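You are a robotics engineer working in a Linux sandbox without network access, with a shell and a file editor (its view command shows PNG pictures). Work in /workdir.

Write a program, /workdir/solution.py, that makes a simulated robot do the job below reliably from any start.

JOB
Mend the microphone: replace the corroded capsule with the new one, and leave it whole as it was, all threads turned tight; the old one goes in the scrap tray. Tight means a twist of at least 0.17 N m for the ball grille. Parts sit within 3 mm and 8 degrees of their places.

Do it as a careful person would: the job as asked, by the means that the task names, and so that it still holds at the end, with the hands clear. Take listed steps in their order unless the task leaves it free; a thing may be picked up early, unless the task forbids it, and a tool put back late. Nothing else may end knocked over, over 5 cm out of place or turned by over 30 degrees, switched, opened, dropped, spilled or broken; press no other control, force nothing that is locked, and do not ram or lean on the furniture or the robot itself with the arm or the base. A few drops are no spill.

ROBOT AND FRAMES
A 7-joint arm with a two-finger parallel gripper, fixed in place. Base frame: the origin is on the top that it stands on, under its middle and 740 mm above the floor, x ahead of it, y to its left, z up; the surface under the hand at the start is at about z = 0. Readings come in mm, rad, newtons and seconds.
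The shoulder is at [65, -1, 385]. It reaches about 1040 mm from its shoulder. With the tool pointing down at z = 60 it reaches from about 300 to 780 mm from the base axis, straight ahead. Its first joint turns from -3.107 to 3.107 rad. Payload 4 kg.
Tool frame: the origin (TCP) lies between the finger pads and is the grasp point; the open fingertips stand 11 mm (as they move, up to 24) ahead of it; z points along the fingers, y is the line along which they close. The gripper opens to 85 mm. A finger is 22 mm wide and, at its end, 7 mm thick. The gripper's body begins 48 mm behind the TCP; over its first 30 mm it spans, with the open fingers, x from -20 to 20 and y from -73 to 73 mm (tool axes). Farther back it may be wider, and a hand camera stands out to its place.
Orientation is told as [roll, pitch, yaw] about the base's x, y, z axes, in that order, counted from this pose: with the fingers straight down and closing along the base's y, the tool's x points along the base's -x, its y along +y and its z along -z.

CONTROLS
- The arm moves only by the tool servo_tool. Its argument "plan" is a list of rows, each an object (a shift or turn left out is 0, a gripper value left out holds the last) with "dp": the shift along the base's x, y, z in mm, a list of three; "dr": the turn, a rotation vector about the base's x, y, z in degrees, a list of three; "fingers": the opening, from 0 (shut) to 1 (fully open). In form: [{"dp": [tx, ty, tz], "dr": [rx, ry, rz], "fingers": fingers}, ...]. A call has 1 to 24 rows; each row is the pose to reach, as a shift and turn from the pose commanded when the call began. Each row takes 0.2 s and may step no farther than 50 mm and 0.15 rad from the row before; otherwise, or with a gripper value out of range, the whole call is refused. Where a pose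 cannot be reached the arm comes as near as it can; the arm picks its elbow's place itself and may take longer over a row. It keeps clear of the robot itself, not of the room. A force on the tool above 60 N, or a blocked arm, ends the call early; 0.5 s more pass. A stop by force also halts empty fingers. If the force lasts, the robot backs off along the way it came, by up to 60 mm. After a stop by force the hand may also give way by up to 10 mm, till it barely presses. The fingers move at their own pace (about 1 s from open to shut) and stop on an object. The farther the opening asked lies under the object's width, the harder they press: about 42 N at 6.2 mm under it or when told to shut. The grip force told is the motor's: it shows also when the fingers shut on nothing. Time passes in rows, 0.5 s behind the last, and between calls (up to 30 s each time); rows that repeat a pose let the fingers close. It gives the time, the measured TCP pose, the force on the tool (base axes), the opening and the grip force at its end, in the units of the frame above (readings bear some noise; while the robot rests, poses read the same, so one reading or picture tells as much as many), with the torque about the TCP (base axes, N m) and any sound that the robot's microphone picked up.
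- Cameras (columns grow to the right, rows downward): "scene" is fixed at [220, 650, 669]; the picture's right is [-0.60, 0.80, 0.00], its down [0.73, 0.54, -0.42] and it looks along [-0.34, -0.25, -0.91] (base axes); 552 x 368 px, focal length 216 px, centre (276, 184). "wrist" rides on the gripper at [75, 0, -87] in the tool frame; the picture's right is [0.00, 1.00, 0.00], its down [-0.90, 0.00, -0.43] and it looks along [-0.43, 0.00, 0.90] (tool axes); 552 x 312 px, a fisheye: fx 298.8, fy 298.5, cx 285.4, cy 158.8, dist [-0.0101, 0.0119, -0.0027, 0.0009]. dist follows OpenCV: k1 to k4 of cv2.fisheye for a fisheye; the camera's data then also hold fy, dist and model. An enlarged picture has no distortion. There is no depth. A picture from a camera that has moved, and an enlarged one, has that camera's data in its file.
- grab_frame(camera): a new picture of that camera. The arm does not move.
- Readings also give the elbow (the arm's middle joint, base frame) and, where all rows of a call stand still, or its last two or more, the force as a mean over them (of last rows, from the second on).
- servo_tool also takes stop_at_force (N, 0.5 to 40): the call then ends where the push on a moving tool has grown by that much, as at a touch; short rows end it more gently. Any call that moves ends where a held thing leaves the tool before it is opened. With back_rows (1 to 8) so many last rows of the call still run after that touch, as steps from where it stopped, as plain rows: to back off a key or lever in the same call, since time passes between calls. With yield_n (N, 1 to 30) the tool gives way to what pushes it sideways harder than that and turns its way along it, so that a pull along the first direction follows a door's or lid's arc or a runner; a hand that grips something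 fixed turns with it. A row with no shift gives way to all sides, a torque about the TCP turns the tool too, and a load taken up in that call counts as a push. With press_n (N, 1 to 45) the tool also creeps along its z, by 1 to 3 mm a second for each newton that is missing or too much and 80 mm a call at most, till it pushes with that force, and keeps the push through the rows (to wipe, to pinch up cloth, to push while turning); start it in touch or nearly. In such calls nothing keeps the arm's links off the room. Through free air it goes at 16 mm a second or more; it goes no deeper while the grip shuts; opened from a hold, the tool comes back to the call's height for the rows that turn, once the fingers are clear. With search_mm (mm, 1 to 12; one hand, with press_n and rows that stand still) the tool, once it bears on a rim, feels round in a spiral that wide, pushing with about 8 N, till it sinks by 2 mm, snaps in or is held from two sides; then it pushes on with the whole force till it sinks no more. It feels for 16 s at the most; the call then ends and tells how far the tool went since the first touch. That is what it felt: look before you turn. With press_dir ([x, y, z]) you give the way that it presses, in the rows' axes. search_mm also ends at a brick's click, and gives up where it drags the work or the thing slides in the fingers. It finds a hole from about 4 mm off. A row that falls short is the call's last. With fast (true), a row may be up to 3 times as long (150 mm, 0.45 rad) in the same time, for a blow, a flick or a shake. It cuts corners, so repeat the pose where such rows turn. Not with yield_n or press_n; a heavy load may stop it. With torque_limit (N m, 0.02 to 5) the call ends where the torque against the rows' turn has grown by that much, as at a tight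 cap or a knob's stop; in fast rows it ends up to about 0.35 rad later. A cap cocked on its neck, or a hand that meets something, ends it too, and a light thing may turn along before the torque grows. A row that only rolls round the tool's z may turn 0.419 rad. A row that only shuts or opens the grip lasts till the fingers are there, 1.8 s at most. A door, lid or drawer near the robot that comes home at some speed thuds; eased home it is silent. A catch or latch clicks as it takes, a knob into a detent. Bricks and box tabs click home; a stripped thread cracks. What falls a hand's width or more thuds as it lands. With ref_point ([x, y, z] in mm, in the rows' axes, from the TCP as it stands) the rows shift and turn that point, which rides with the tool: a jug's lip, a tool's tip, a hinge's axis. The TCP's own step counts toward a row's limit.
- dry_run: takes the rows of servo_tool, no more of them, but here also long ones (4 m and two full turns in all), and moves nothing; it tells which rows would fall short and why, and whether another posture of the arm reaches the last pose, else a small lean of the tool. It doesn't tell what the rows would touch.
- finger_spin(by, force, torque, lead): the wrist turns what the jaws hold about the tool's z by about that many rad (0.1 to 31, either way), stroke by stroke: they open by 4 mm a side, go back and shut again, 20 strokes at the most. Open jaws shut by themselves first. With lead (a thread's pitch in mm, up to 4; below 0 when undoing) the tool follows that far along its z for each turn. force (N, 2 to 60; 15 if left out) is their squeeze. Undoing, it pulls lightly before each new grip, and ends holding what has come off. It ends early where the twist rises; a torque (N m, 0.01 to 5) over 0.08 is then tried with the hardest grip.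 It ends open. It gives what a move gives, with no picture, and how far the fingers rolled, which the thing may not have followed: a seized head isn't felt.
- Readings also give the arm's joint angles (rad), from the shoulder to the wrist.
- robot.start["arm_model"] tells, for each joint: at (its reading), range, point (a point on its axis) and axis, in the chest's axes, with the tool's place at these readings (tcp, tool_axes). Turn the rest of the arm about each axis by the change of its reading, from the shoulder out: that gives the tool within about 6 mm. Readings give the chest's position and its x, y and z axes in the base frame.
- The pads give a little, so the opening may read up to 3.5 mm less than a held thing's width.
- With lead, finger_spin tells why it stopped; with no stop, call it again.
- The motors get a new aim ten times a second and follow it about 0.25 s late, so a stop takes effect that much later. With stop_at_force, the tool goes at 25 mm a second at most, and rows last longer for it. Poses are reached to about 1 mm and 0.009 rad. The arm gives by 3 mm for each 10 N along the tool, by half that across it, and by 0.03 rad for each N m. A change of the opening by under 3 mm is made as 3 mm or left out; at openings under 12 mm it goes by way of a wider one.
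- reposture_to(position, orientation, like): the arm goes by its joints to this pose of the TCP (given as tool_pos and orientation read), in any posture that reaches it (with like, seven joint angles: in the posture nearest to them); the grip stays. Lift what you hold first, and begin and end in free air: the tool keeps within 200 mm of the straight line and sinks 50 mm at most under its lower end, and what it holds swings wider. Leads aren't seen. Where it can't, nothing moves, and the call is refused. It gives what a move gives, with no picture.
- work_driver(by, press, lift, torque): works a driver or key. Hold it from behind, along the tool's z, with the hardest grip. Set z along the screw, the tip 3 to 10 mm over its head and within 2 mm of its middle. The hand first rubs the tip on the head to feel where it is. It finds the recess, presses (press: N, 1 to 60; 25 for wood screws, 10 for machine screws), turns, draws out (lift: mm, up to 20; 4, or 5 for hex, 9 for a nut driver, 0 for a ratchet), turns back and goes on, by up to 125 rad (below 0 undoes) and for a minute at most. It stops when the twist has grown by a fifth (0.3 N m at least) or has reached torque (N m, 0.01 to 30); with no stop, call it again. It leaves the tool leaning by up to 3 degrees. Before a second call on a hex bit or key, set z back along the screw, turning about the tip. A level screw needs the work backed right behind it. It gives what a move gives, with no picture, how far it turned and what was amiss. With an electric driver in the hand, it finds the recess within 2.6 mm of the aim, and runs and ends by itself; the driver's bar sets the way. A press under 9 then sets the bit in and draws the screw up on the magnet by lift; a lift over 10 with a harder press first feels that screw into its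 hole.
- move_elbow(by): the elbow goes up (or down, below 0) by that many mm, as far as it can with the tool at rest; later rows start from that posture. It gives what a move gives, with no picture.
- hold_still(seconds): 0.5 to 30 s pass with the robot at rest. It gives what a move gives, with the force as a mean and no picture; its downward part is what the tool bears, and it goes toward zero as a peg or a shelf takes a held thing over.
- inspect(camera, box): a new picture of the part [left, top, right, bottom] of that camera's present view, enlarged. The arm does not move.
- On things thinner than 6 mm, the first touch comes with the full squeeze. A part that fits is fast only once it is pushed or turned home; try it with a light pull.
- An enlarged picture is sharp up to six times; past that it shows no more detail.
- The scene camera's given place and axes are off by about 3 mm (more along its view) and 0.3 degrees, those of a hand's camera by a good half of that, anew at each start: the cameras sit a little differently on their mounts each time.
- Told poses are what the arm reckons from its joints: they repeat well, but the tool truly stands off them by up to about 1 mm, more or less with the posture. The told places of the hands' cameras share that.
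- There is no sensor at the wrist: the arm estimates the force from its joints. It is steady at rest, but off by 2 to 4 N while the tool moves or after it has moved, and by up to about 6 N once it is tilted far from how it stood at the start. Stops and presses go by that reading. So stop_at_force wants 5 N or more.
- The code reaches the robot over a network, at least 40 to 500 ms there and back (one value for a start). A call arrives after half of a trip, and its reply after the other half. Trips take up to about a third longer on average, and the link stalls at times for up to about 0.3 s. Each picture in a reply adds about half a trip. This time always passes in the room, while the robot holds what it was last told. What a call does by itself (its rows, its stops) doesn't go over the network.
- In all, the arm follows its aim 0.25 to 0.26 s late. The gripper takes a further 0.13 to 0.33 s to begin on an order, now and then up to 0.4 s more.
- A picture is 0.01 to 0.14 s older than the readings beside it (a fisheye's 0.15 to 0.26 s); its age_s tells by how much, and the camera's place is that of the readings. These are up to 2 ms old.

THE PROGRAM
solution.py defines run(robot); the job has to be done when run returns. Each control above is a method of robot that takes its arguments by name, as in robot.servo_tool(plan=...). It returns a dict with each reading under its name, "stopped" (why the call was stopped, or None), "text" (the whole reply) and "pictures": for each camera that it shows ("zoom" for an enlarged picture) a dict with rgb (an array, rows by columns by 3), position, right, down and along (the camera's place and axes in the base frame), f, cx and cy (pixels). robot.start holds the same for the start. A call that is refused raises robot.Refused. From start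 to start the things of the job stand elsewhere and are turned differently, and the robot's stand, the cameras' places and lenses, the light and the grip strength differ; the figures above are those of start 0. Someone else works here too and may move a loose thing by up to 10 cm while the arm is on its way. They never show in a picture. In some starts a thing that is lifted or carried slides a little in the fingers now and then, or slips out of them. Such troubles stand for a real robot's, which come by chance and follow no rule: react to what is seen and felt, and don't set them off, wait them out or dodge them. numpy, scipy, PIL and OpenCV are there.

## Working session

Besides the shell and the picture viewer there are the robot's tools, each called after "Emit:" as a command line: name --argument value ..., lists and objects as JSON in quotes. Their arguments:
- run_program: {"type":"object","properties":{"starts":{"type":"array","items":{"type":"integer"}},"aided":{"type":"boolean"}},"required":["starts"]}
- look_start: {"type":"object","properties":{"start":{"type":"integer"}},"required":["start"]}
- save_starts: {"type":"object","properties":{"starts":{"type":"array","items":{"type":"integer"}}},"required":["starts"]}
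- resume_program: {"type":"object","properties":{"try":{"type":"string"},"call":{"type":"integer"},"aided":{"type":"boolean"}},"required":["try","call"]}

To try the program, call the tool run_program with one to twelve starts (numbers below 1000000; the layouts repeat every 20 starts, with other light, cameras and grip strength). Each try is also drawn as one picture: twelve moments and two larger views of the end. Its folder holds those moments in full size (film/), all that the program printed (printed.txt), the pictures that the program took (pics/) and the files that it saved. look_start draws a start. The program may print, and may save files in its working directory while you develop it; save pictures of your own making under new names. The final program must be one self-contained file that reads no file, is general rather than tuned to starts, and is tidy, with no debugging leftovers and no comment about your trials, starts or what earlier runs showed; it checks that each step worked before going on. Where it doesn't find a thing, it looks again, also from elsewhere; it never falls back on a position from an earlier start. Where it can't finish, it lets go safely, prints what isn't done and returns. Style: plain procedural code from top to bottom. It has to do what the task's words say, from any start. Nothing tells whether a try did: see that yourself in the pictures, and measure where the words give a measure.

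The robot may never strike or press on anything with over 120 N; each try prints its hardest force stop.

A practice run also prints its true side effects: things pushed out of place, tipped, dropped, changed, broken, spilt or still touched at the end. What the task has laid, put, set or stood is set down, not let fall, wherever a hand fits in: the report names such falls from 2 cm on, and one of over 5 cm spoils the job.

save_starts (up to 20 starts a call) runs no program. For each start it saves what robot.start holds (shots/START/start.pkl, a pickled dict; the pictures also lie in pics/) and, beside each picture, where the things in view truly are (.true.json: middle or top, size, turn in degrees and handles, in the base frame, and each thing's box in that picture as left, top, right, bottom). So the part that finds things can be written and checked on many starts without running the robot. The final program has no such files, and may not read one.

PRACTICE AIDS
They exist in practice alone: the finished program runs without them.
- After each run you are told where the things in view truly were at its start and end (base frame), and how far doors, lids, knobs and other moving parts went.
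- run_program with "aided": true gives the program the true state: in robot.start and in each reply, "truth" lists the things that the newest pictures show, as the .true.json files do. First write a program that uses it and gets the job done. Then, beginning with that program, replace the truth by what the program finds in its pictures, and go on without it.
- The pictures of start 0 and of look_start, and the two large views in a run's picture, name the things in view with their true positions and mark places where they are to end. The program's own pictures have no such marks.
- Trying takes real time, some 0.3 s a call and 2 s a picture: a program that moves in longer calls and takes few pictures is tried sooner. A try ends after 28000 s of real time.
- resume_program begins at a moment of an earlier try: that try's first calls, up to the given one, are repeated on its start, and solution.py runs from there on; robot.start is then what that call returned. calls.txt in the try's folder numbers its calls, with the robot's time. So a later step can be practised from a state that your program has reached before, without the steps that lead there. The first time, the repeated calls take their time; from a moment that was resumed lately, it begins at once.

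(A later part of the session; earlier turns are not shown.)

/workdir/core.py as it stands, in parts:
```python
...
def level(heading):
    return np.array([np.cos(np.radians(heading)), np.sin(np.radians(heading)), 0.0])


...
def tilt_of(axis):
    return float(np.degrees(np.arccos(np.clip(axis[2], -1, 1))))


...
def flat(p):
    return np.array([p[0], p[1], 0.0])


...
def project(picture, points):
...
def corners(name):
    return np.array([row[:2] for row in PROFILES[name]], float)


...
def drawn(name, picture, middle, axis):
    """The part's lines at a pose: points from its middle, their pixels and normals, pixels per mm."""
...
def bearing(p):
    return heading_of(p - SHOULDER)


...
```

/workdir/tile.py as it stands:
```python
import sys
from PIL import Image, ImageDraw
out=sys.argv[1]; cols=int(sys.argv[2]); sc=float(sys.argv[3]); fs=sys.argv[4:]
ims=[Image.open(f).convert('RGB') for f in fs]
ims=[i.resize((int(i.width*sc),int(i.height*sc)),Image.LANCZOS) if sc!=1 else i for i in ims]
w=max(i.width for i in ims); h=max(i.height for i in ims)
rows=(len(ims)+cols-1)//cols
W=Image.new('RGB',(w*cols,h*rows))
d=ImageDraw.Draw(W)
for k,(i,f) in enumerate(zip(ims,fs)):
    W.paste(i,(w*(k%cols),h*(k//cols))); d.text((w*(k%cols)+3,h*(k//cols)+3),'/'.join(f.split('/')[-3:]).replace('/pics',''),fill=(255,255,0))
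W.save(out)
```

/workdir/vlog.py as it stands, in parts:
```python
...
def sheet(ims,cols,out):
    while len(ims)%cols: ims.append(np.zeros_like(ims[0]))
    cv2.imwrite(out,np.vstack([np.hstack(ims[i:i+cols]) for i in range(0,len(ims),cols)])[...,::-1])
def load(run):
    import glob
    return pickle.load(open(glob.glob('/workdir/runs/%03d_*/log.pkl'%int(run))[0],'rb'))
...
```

```bash
cd /workdir; for i in 3 4 5 6 7 8; do echo == $i; grep -n -B1 -E "SLID|TURNED|LOST|Setback|thud|None \| true|not bare" runs/022_start$i/printed.txt | cut -c1-170; grep -E "grip new|calib" runs/022_start$i/printed.txt; done; python3 - <<'E'
import pickle
for i in range(10):
    s=pickle.load(open(f'/workdir/shots/{i}/start.pkl','rb')); print(i,s['tool_pos'],s['orientation'],s['joint angles'],s['elbow'],s['pictures']['scene']['position'])
E
```

```text
== 3
31-   held#78 old capsule d(tool) [-1.45 -1.38 -0.4 ] tilt 0.2 true 9 w 24.0
32:   TURNED -9.0
   calib [101.38 569.93   0.  ] [ 2.52 -0.56  0.6 ] [-0.19 -0.16  0.02]
   grip new capsule turn None bearing 72
   grip new capsule any (60, 0) bearing 72
   grip new capsule turn (150, -45) bearing 75
   grip new capsule straight (72, 0) bearing 72
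== 4
33-   held#91 old capsule d(tool) [-3.17 -0.63  3.17] tilt 14.9 true 14 w 23.5
34:   SLID [-1.45 -0.04  2.66]
--
75-   held#195 filter d(tool) [-2.53  0.04 -4.21] tilt 0.3 true 3 w 30.8
76:   SLID [-0.35  1.18 -4.21]
--
98-   held#242 grille d(tool) [-1.17 -0.36 -5.61] tilt 0.1 true 0 w 49.7
99:   SLID [ 0.04 -0.36 -5.6 ]
   calib [150.89 571.24   0.  ] [ 2.06 -0.5   1.37] [-0.2  -0.18  0.07]
   grip new capsule turn None bearing 65
   grip new capsule any (90, 0) bearing 65
   grip new capsule turn (127, -45) bearing 67
   grip new capsule straight (67, 0) bearing 67
== 5
31-   held#84 old capsule d(tool) [-1.01 -0.54  0.19] tilt 0.2 true 5 w 23.5
32:   TURNED -5.0
   calib [151.26 519.41   0.  ] [ 0.44 -0.82 -2.49] [-0.01 -0.17 -0.02]
   grip new capsule turn None bearing 71
   grip new capsule any (30, 20) bearing 71
   grip new capsule turn None bearing 72
   grip new capsule any (22, 20) bearing 72
   grip new capsule turn (109, 45) bearing 63
   grip new capsule straight (67, 0) bearing 67
== 6
   calib [200.24 569.67   0.  ] [-0.48 -1.28 -0.63] [-0.18 -0.11 -0.12]
   grip new capsule turn None bearing 91
   grip new capsule any (180, 0) bearing 91
   grip new capsule turn None bearing 91
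   grip new capsule any (16, 0) bearing 91
   grip new capsule turn (163, -45) bearing 88
   grip new capsule straight (88, 0) bearing 88
== 7
21-   held#40 grille d(tool) [ 0.59 -0.62 -4.1 ] tilt 0.1 true 0 w 49.6
22:   SLID [ 0.81 -0.45 -3.  ]
--
45-   held#112 new capsule d(tool) [ 1.03  0.27 -1.24] tilt 0.1 true 1 w 24.1
46:   SLID [ 2.24  0.86 -0.03]
--
53-   held#133 new capsule d(tool) [0.7  0.37 3.4 ] tilt 0.1 true 0 w 23.5
54:   SLID [0.64 1.04 3.9 ]
--
63-   grip filter straight (93, 0) bearing 93
64:   see#164 filter  None | true ([90.0, 615.0, 12.0], 0)
--
79-   see#203 filter  [201.51 571.08 143.61] tilt 5.4 sh 0.91 col 0.97 | true ([200.0, 571.0, 143.0], 0)
80:Setback: the filter does not sit right.
--
91-   held#225 grille d(tool) [-0.16 -0.23  3.5 ] tilt 0.2 true 1 w 50.0
92:   SLID [0.66 0.44 3.5 ]
   calib [200.5 569.3   0. ] [-0.81 -1.6   0.59] [-0.39 -0.02 -0.08]
   grip new capsule turn (360, -45) bearing 83
   grip new capsule turn (10, -45) bearing 83
   grip new capsule straight (88, 0) bearing 88
== 8
37-   grip new capsule turn (90, -45) bearing 62
38:   see#95 new capsule  None | true ([302.0, 411.0, 12.0], 90)
--
81-   held#201 filter d(tool) [-0.87  0.75  1.99] tilt 0.3 true 0 w 31.9
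82:   SLID [-0.15  0.21  1.99]
   calib [149.83 570.11   0.  ] [-0.6  -1.89  0.16] [-0.06 -0.09  0.05]
   grip new capsule turn (90, -45) bearing 62
   grip new capsule turn None bearing 60
   grip new capsule any (90, 0) bearing 60
   grip new capsule turn None bearing 59
   grip new capsule any (83, 0) bearing 59
   grip new capsule turn (138, -45) bearing 64
   grip new capsule straight (69, 0) bearing 69
0 [101.3, 448.1, 396.7] [0.0, -0.002, 0.0] [1.461, 0.351, -0.023, 1.457, 0.01, 1.332, 1.656] [81.1, 143.1, 780.0] [220. 650. 669.]
1 [542.1, 145.1, 383.9] [0.0, -0.002, -0.002] [-0.136, 0.599, -0.784, 1.274, 0.414, 1.428, 2.527] [290.0, -39.0, 735.0] [ 400. -650.  669.]
2 [451.4, 87.2, 418.4] [0.0, 0.0, 0.0] [-0.55, 0.429, -1.14, 1.536, 0.391, 1.429, 2.531] [200.1, -96.0, 769.9] [ 50.  650.  668.9]
3 [332.2, 317.3, 372.5] [0.0, 0.0, -0.003] [0.815, 0.297, -0.059, 1.618, 0.017, 1.229, 2.262] [148.2, 84.9, 787.1] [ 50. 500. 829.]
4 [-92.0, 365.0, 451.0] [0.002, 0.0, 0.001] [1.253, 0.335, -0.998, 1.468, 0.283, 1.489, 0.894] [109.1, 123.9, 784.1] [220. 650. 829.]
5 [7.9, 459.9, 349.5] [0.0, -0.002, 0.0] [1.625, 0.415, -0.084, 1.518, 0.038, 1.208, 1.426] [55.9, 169.9, 770.0] [220. 650. 829.]
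6 [430.0, 332.9, 377.4] [0.0, 0.0, 0.0] [0.682, 0.475, -0.075, 1.33, 0.035, 1.337, 2.382] [211.9, 116.9, 759.0] [220. 650. 669.]
7 [-2.2, 375.6, 443.1] [0.002, 0.0, 0.0] [1.698, 0.168, -0.038, 1.553, 0.007, 1.419, 1.403] [56.0, 70.0, 800.0] [220. 500. 669.]
8 [414.0, 198.9, 410.0] [0.0, 0.0, 0.002] [0.037, 0.304, -0.637, 1.55, 0.183, 1.349, 2.452] [182.0, -1.9, 787.0] [220. 650. 829.]
9 [-195.6, 385.2, 428.0] [0.0, 0.0, 0.0] [2.592, 0.405, 0.682, 1.351, -0.251, 1.473, 1.216] [-81.1, 94.0, 770.1] [ 50. 500. 829.]
```

View /workdir/runs/022_start9/film.png

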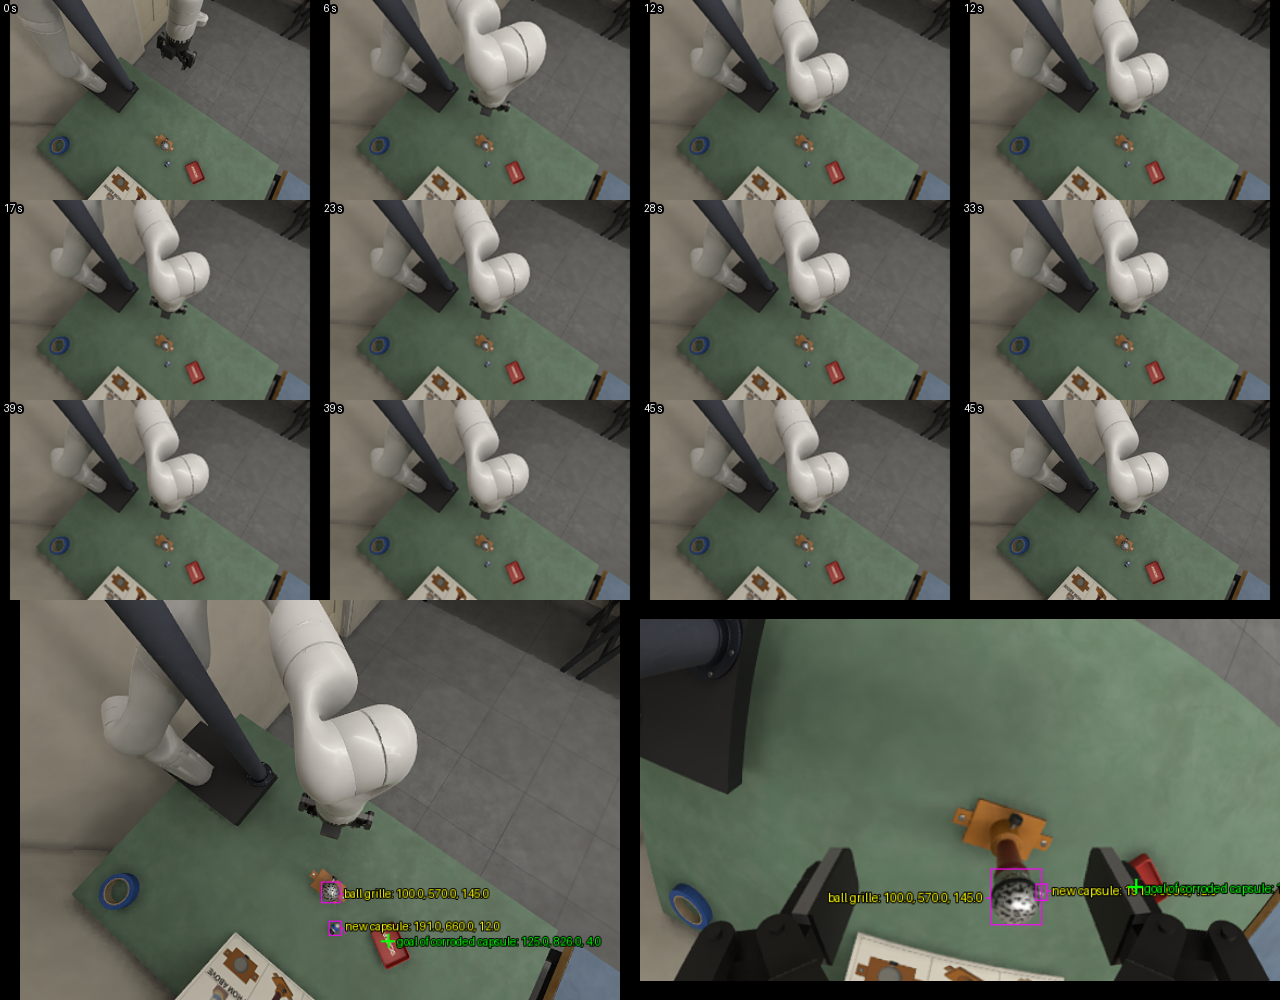

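```bash
cd /workdir; python3 tile.py /tmp/v.png 3 0.8 shots/0/pics/000_scene.png shots/1/pics/000_scene.png shots/2/pics/000_scene.png shots/3/pics/000_scene.png shots/4/pics/000_scene.png shots/6/pics/000_scene.png shots/7/pics/000_scene.png shots/8/pics/000_scene.png shots/9/pics/000_scene.png; ls shots/0/pics
```

```text
000_scene.json
000_scene.png
000_scene.true.json
000_wrist.json
000_wrist.png
000_wrist.true.json
```

View /tmp/v.png

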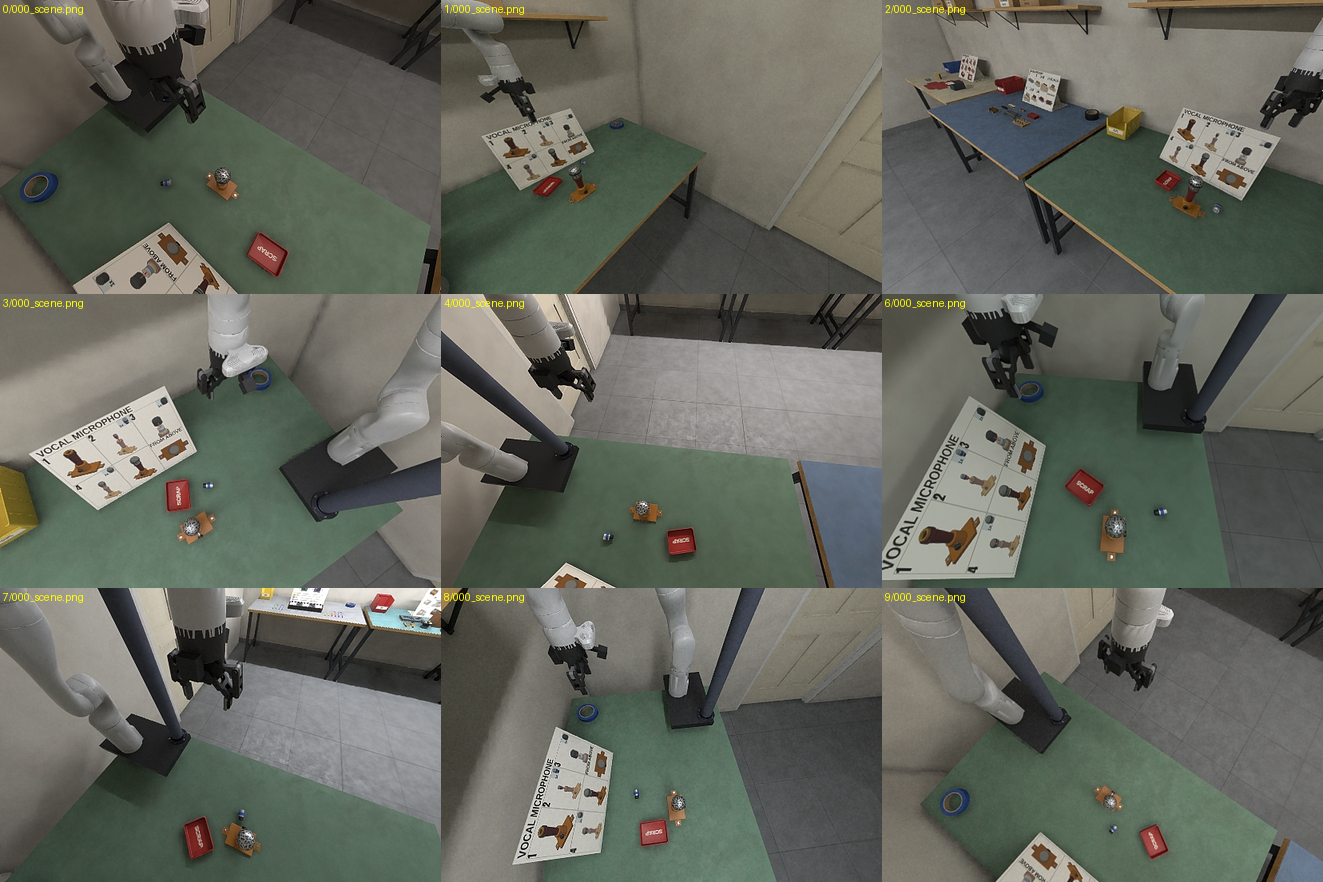

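```bash
cd /workdir; python3 - <<'E'
import numpy as np,pickle
P={3:(320,505-294),4:(563-441,450-294),6:(1193-882,418-294),7:(176,738-588),8:(706-441,714-588),9:(1060-882,718-588)}
for i,(u,v) in P.items():
    c=pickle.load(open(f'shots/{i}/start.pkl','rb'))['pictures']['scene']
    d=c['along']+c['right']*(u/.8-c['cx'])/c['f']+c['down']*(v/.8-c['cy'])/c['f']
    print(i,(c['position']+d*(25-c['position'][2])/d[2]).round())
E
head -8 runs/022_start9/calls.txt
```

```text
3 [-57. 152.  25.]
4 [-89. 112.  25.]
6 [-92. 102.  25.]
7 [-79. 126.  25.]
8 [-90. 113.  25.]
9 [-58. 154.  25.]
1 4.8 s servo_tool
2 5.6 s servo_tool
3 6.5 s servo_tool
4 7.3 s servo_tool
5 8.2 s servo_tool
6 9.2 s servo_tool
7 10.5 s servo_tool
8 11.8 s servo_tool
```

```bash
cd /workdir; sed -n 28,36p runs/022_start4/printed.txt | cut -c1-200; sed -n 62,88p runs/022_start4/printed.txt | cut -c1-200; echo; sed -n 36,56p runs/022_start7/printed.txt | cut -c1-200;  python3 vlog.py 22 >/dev/null 2>&1; sed -i 's|glob.glob(.*log.pkl.%int(run))\[0\]|glob.glob("/workdir/runs/%03d_start%s/log.pkl"%(int(run.split("_")[0]),run.split("_")[1]))[0]|' vlog.py; python3 vlog.py 22_4 184 189 195 200 208 221 237 242 247
```

```text
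#65 t219 scrap_old_capsule [] q [ 1.13  1.08 -0.14  1.2   0.16  0.87 -0.1 ]
   see#69 old capsule  [150.87 571.51 130.5 ] tilt 0.0 sh 0.88 col 0.86 | true ([150.0, 570.0, 131.0], 0)
   #80 t240 servo_tool  | pop  [152.0, 573.6, 162.9] [0.1, -0.4, 0.2] 23.5
   held#86 old capsule d(tool) [-1.72 -0.6   0.51] tilt 0.4 true 1 w 23.5
#86 t246 put_in_tray [] q [ 1.3   0.87 -0.21  1.3   0.19  0.98 -0.13]
   held#91 old capsule d(tool) [-3.17 -0.63  3.17] tilt 14.9 true 14 w 23.5
   SLID [-1.45 -0.04  2.66]
   in tray True [244.2  734.41   0.  ]
#96 t260 fit_new_capsule [] q [ 1.25  1.01 -0.18  0.96  0.19  0.92 -0.1 ]
#156 t350 press_capsule [] q [ 1.26  0.92 -0.29  1.3   0.28  0.96 -0.19]
   #167 t364 servo_tool  | snap  [151.2, 571.6, 173.8] [0.6, -1.7, 16.6] 0.0
   see#173 new capsule  [150.71 571.89 131.78] tilt 0.9 sh 0.81 col 0.82 | true ([150.0, 570.0, 131.0], 0)
#173 t371 fit_filter [] q [ 1.26  0.86 -0.3   1.28  0.27  1.04 -0.18]
#173 t371 pick_up ['filter'] q [ 1.26  0.86 -0.3   1.28  0.27  1.04 -0.18]
   grip filter straight (69, 0) bearing 69
   see#177 filter  [280.83 565.64  10.94] tilt 2.9 sh 1.00 col 0.98 | true ([279.0, 564.0, 12.0], 0)
   held#181 filter d(tool) [-2.18 -1.14  0.  ] tilt 0.0 true 0 w 28.9
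#182 t386 bring_over ['new capsule'] q [ 1.09  1.12 -0.21  1.2   0.26  0.84 -0.16]
   see#186 new capsule HELD [150.96 571.4  130.5 ] tilt 0.0 sh 0.90 col 0.87 | true ([150.0, 570.0, 131.0], 0)
   held#187 filter d(tool) [-2.03 -0.76 -0.1 ] tilt 0.2 true 0 w 28.9
   held#189 filter d(tool) [-1.44 -0.46  0.  ] tilt 0.3 true 0 w 28.9
   #194 t401 servo_tool stopped in row 4: the held thing left the tool; the commanded pose is now the measured one |   [150.4, 571.8, 166.0] [1.6, 1.0, 2.3] 30.8
   held#195 filter d(tool) [-2.53  0.04 -4.21] tilt 0.3 true 3 w 30.8
   SLID [-0.35  1.18 -4.21]
   sink over 13.0 [150.4 571.8 166. ] [1.6, 1.0, 2.3]
#196 t403 bring_over ['new capsule'] q [ 1.34  0.84 -0.14  1.29  0.12  1.03 -0.09]
   see#199 new capsule HELD [151.08 571.51 130.5 ] tilt 0.0 sh 0.89 col 0.91 | true ([150.0, 570.0, 131.0], 0)
   held#200 filter d(tool) [-2.56  0.2  -0.6 ] tilt 0.3 true 3 w 32.1
   held#202 filter d(tool) [-2.49 -0.85  0.22] tilt 0.3 true 3 w 32.1
   held#208 filter d(tool) [-1.97 -1.02 -0.01] tilt 0.4 true 3 w 31.6
   sink over 17.0 [151.4 572.4 170. ] [0.9, -0.4, -0.8]
#209 t417 bring_over ['new capsule'] q [ 1.34  0.83 -0.14  1.28  0.13  1.03 -0.09]
   see#212 new capsule HELD [150.84 571.53 130.5 ] tilt 0.0 sh 0.90 col 0.91 | true ([150.0, 570.0, 131.0], 0)
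   held#213 filter d(tool) [-2.12 -0.84 -0.28] tilt 0.6 true 2 w 31.6
   held#215 filter d(tool) [-2.6  -0.06 -0.9 ] tilt 0.2 true 3 w 31.6
   held#221 filter d(tool) [-2.12 -0.82 -1.09] tilt 0.2 true 2 w 31.6

#95 t244 fit_new_capsule [] q [ 1.04  0.63 -0.15  1.74  0.13  0.78 -0.11]
#95 t244 pick_up ['new capsule'] q [ 1.04  0.63 -0.15  1.74  0.13  0.78 -0.11]
   grip new capsule turn (360, -45) bearing 83
   see#99 new capsule  [127.73 546.55  11.85] tilt 92.5 sh 0.88 col 0.95 | true ([126.0, 548.0, 12.0], 90)
   grip new capsule turn (10, -45) bearing 83
   see#102 new capsule  [128.28 547.07  12.07] tilt 92.7 sh 0.90 col 0.93 | true ([126.0, 548.0, 12.0], 90)
   held#106 new capsule d(tool) [-1.21 -0.59 -1.21] tilt 90.0 true 90 w 24.1
#107 t263 set_down [] q [ 1.88  1.17 -0.01  1.48  1.04  0.97 -2.55]
   spot [ 75. 504.   0.] 148 45
   held#112 new capsule d(tool) [ 1.03  0.27 -1.24] tilt 0.1 true 1 w 24.1
   SLID [ 2.24  0.86 -0.03]
#116 t277 pick_up ['new capsule'] q [ 1.65  1.37 -0.55  0.92  0.95  1.72  0.35]
   grip new capsule straight (88, 0) bearing 88
   see#120 new capsule  [ 76.94 503.21  16.9 ] tilt 0.8 sh 0.87 col 0.89 | true ([76.0, 504.0, 19.0], 0)
   held#127 new capsule d(tool) [ 0.06 -0.67 -0.5 ] tilt 0.0 true 0 w 23.5
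#128 t293 bring_over ['socket'] q [ 1.17  1.04 -0.62  1.64  0.83  0.74 -0.66]
   see#132 socket HELD [201.16 569.75 123.  ] tilt 0.0 sh 0.99 col 0.78 | true None
   held#133 new capsule d(tool) [0.7  0.37 3.4 ] tilt 0.1 true 0 w 23.5
   SLID [0.64 1.04 3.9 ]
   held#135 new capsule d(tool) [-0.3  -0.27 -1.6 ] tilt 0.1 true 0 w 23.5
   held#139 new capsule d(tool) [-0.38 -0.75 -1.4 ] tilt 0.4 true 0 w 23.5
```

View /tmp/v.png

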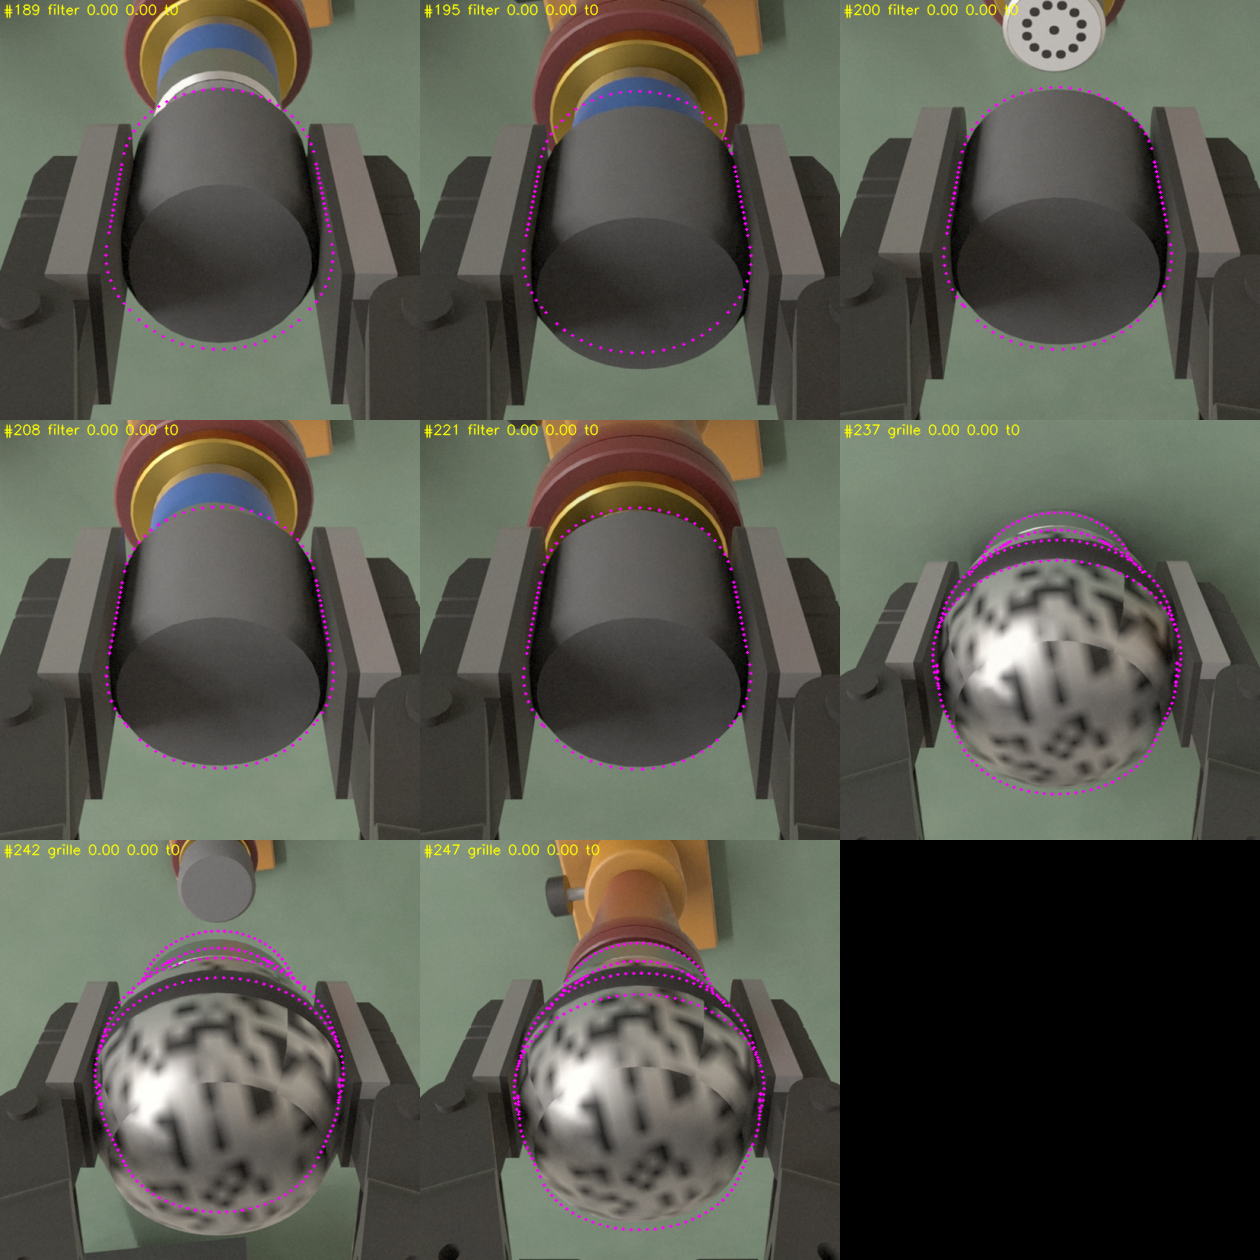

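```bash
cd /workdir; cat > /tmp/a.py <<'E'
import sys; sys.path.insert(0,'/workdir')
from vlog import *
np.set_printoptions(precision=2,suppress=True,linewidth=200)
R=['17_0','17_1','17_2']+['22_%d'%i for i in range(3,9)]
for r in R:
    L=load(r); mic=m.flat(np.array(L[0]['truth']['centre'])); b=m.bearing(mic); A=np.array([m.level(b),m.level(b+90)])
    out=[]
    for e in L:
        if e['name']!='map' and e.get('kind')!='held' and e['res'] is not None and e['n']>20 and e['res'].middle[2]>100 and e['slack'][2]<0.1:
            out.append('%s %s'%(e['name'][:3],A@(e['res'].middle-mic)))
    print(r,' '.join(out))
E
python3 /tmp/a.py; grep -h -A1 -B1 "sink over" runs/022_start*/printed.txt runs/017_start*/printed.txt | grep -E "servo_tool|sink" | cut -c1-120 | awk '{print $1,$2,$3,$4,$5,$6,$7,$8,$9,$10}' | head -50;  python3 vlog.py 22_4 2 22 69 173 177 230 199 $(grep -h "socket HELD" runs/022_start4/printed.txt | sed 's/.*see#\([0-9]*\).*/\1/') $(grep -h "new capsule  .*90)" runs/022_start4/printed.txt | sed 's/.*see#\([0-9]*\).*/\1/' | head -1)
```

```text
17_0 gri [-1.42 -0.12] fil [-0.46  0.48] old [-1.28 -0.09] soc [-0.28  0.35] new [-1.28  0.07] fil [-1.46  0.11]
17_1 gri [ 1.39 -0.65] fil [ 1.66 -0.85] old [ 1.37 -0.68] soc [ 1.82 -0.72]
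17_2 gri [0.8  0.41] fil [1.64 1.05] old [1.4  0.29] soc [1.36 0.46] new [1.06 0.58] new [1.01 0.33] fil [2.21 0.58]
22_3 gri [ 0.54 -1.62] fil [ 0.7  -1.41] old [ 0.24 -1.58] soc [ 0.71 -1.89] new [ 0.07 -1.71] fil [ 0.09 -2.16]
22_4 gri [ 1.27 -0.77] fil [ 2.58 -0.42] old [ 1.63 -0.63] soc [ 2.07 -0.87] new [ 1.53 -0.73] new [ 1.66 -0.83] new [ 1.64 -0.59] fil [ 1.65 -1.25]
22_5 gri [-0.38 -1.78] fil [ 0.55 -1.7 ] old [ 0.25 -1.29] soc [ 0.52 -1.5 ] new [-0.2  -1.45] fil [-0.06 -1.36]
22_6 gri [-0.18 -0.58] fil [ 0.24 -0.27] old [-0.09 -0.61] soc [ 0.03 -0.37] new [-0.25 -0.43] fil [-0.06 -0.97]
22_7 gri [-0.35 -1.07] fil [ 0.27 -1.48] old [-0.21 -1.11] soc [ 0.04 -1.18] new [-0.75 -0.7 ] fil [ 0.7  -1.49]
22_8 gri [ 0.05 -0.11] fil [0.84 0.35] old [0.27 0.22] soc [0.59 0.1 ] new [0.29 0.22] fil [0.92 0.03]
sink over 1.3 [101.4 570.9 151.4] [0.8, 0.0, 1.3] 
sink over -0.5 [101.3 569.5 157.1] [2.3, 0.8, 1.0] 
sink over 3.7 [100.7 569.5 150.4] [0.6, -0.1, 0.7] 
sink over 1.2 [150.7 572.1 151.5] [0.6, -3.2, 5.3] 
sink over 13.0 [150.4 571.8 166. ] [1.6, 1.0, 2.3]
sink over 17.0 [151.4 572.4 170. ] [0.9, -0.4, -0.8]
sink over -0.1 [151.3 572.6 152.9] [1.8, -0.7, 1.0] 
sink over 4.3 [151.2 572.3 146.1] [-0.2, -1.6, 3.5] 
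sink over 1.0 [151.5 520.2 151.7] [0.2, 1.3, -0.5] 
sink over -0.4 [150.7 518.7 156.9] [-2.4, 1.1, 0.1] 
sink over 2.8 [150.3 518.8 149.5] [0.4, 0.1, -0.5] 
sink over 1.2 [200. 569.8 151.1] [-0.2, 1.3, 1.0] 
sink over 0.1 [200.3 569.9 157. ] [-0.5, -0.2, 3.3]
sink over 4.1 [199.8 569.8 151.1] [-0.1, -1.0, -0.3] 
sink over 0.1 [200.6 569.3 153.4] [-1.9, 2.4, 2.3] 
sink over 0.8 [200.1 569.2 157.9] [-0.1, 1.0, 2.5] 
sink over 3.0 [199.9 569.6 154.2] [0.5, -0.1, 1.2] 
sink over 1.3 [149.5 571. 151.5] [1.0, 1.0, 0.1] 
sink over 0.0 [149.4 571. 159.5] [0.9, -0.7, 0.9] 
sink over 3.0 [149.4 570.5 150.2] [0.0, 1.5, 0.1] 
sink over 1.6 [ 99.7 567.4 151.9] [-1.3, -0.2, 0.5]
sink over -0.7 [ 99.6 568.6 156. ] [-0.4, -0.7,
sink over 3.1 [100.1 568.3 150.1] [0.0, -0.3, 0.7] 
sink over 2.1 [581.7 -0.5 151.7] [-0.4, -2.5, 0.3] 
sink over 1.3 [510.4 226.8 151.8] [-0.8, 0.1, 1.2] 
sink over 18.0 [510.6 227.3 172.6] [0.1, -0.1, 0.1] 
sink over 0.0 [510.7 227.5 154.6] [0.3, 0.4, 2.0] 
sink over 3.4 [510.1 226.6 150.4] [0.6, 0.3, 1.0] 
```

View /tmp/v.png

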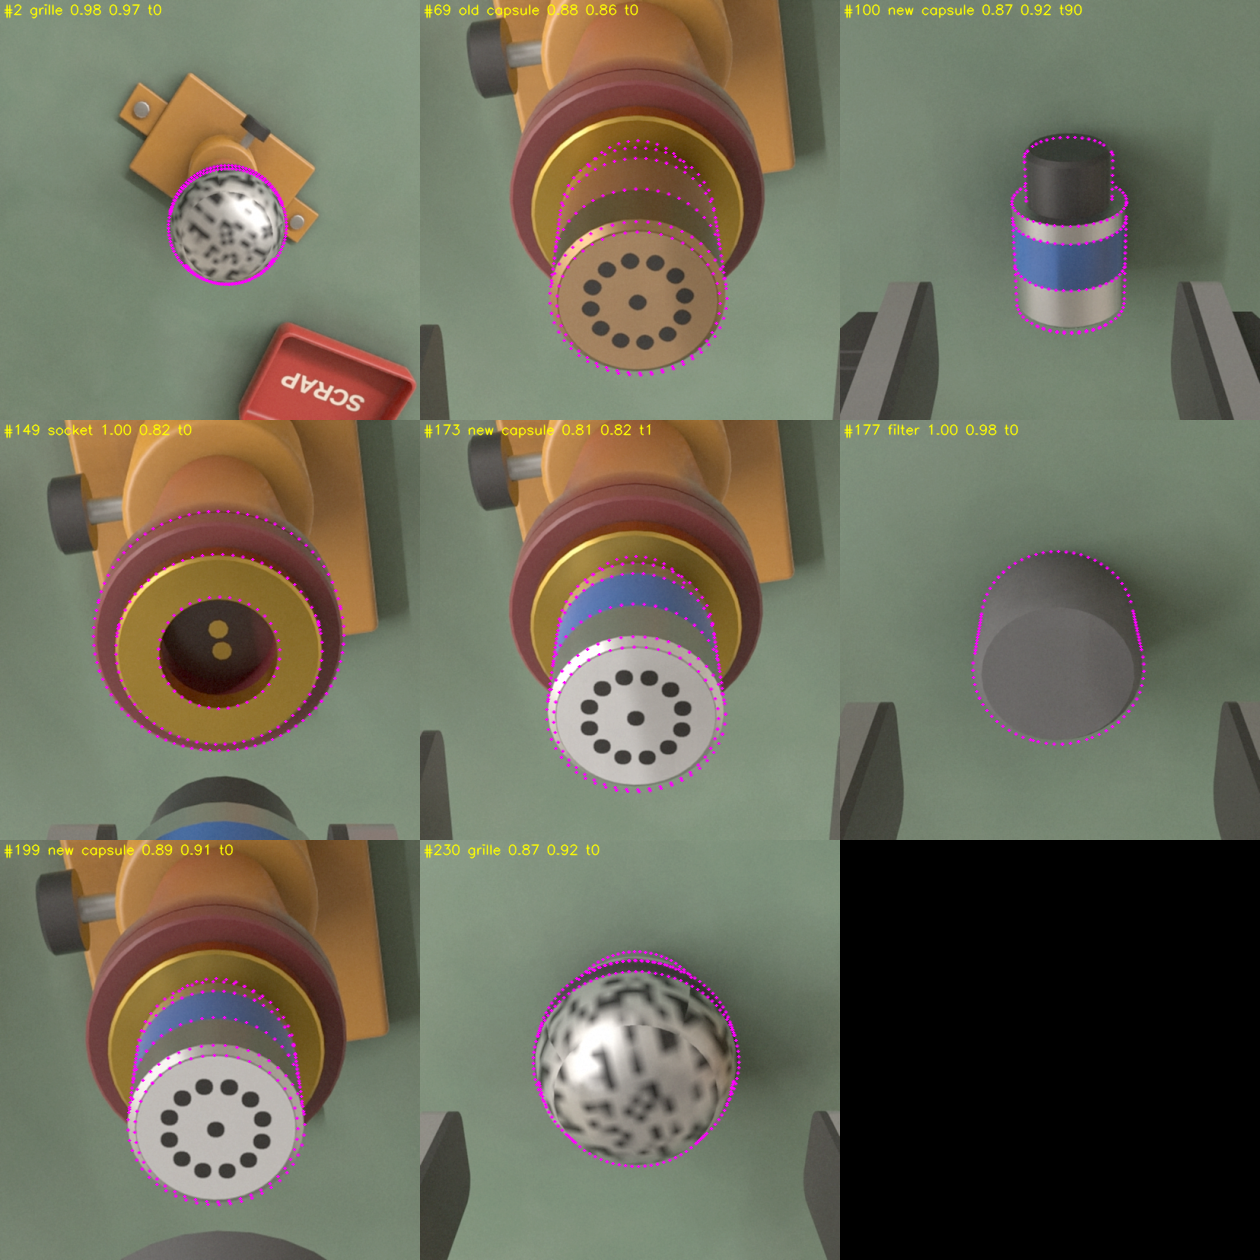

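```bash
cd /workdir; cat > /tmp/a.py <<'E'
import sys; sys.path.insert(0,'/workdir')
from vlog import *
L=load('22_4')+load('22_8')+load('22_5')
def big(e,z=2.2):
    pic=e['pic']; im=pic['rgb']; c=m.project(pic,e['res'].middle); s=np.linalg.norm(m.project(pic,e['res'].middle+pic['right'])-c)
    R=m.corners(e['name']).max()*1.25*s; k=320/R
    M=np.array([[k,0,320-k*c[0]],[0,k,320-k*c[1]]]); o=cv2.warpAffine(im,M,(640,640),flags=cv2.INTER_CUBIC)
    o=(255*(o/255.)**0.7).astype(np.uint8)
    _,px,_,_=m.drawn(e['name'],pic,e['res'].middle,e['res'].axis)
    for p in px@M[:,:2].T+M[:,2]: cv2.circle(o,(int(p[0]*4),int(p[1]*4)),4,(255,0,255),-1,cv2.LINE_AA,2)
    return o
a=[e for e in L if e['name']=='new capsule' and e['res'] is not None and m.tilt_of(e['res'].axis)>60]
print([(e['n'],e.get('kind')) for e in a])
b=[e for e in L if e['name']=='new capsule' and e['res'] is not None and m.tilt_of(e['res'].axis)<60 and e['res'].middle[2]<60]
print([(e['n'],e.get('kind')) for e in b])
sheet([big(e) for e in (a[0],a[3],b[0],b[1])],2,'/tmp/v.png')
E
python3 /tmp/a.py
```

```text
[(100, None), (105, 'held'), (111, 'held'), (119, None), (123, 'held'), (109, None), (112, None), (116, 'held'), (122, 'held'), (130, None), (136, 'held'), (98, None), (101, None), (108, 'held'), (114, 'held'), (122, None), (126, 'held')]
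[(129, 'held'), (137, None), (144, 'held'), (142, 'held'), (150, None), (154, 'held'), (132, 'held'), (140, None), (147, 'held')]
```

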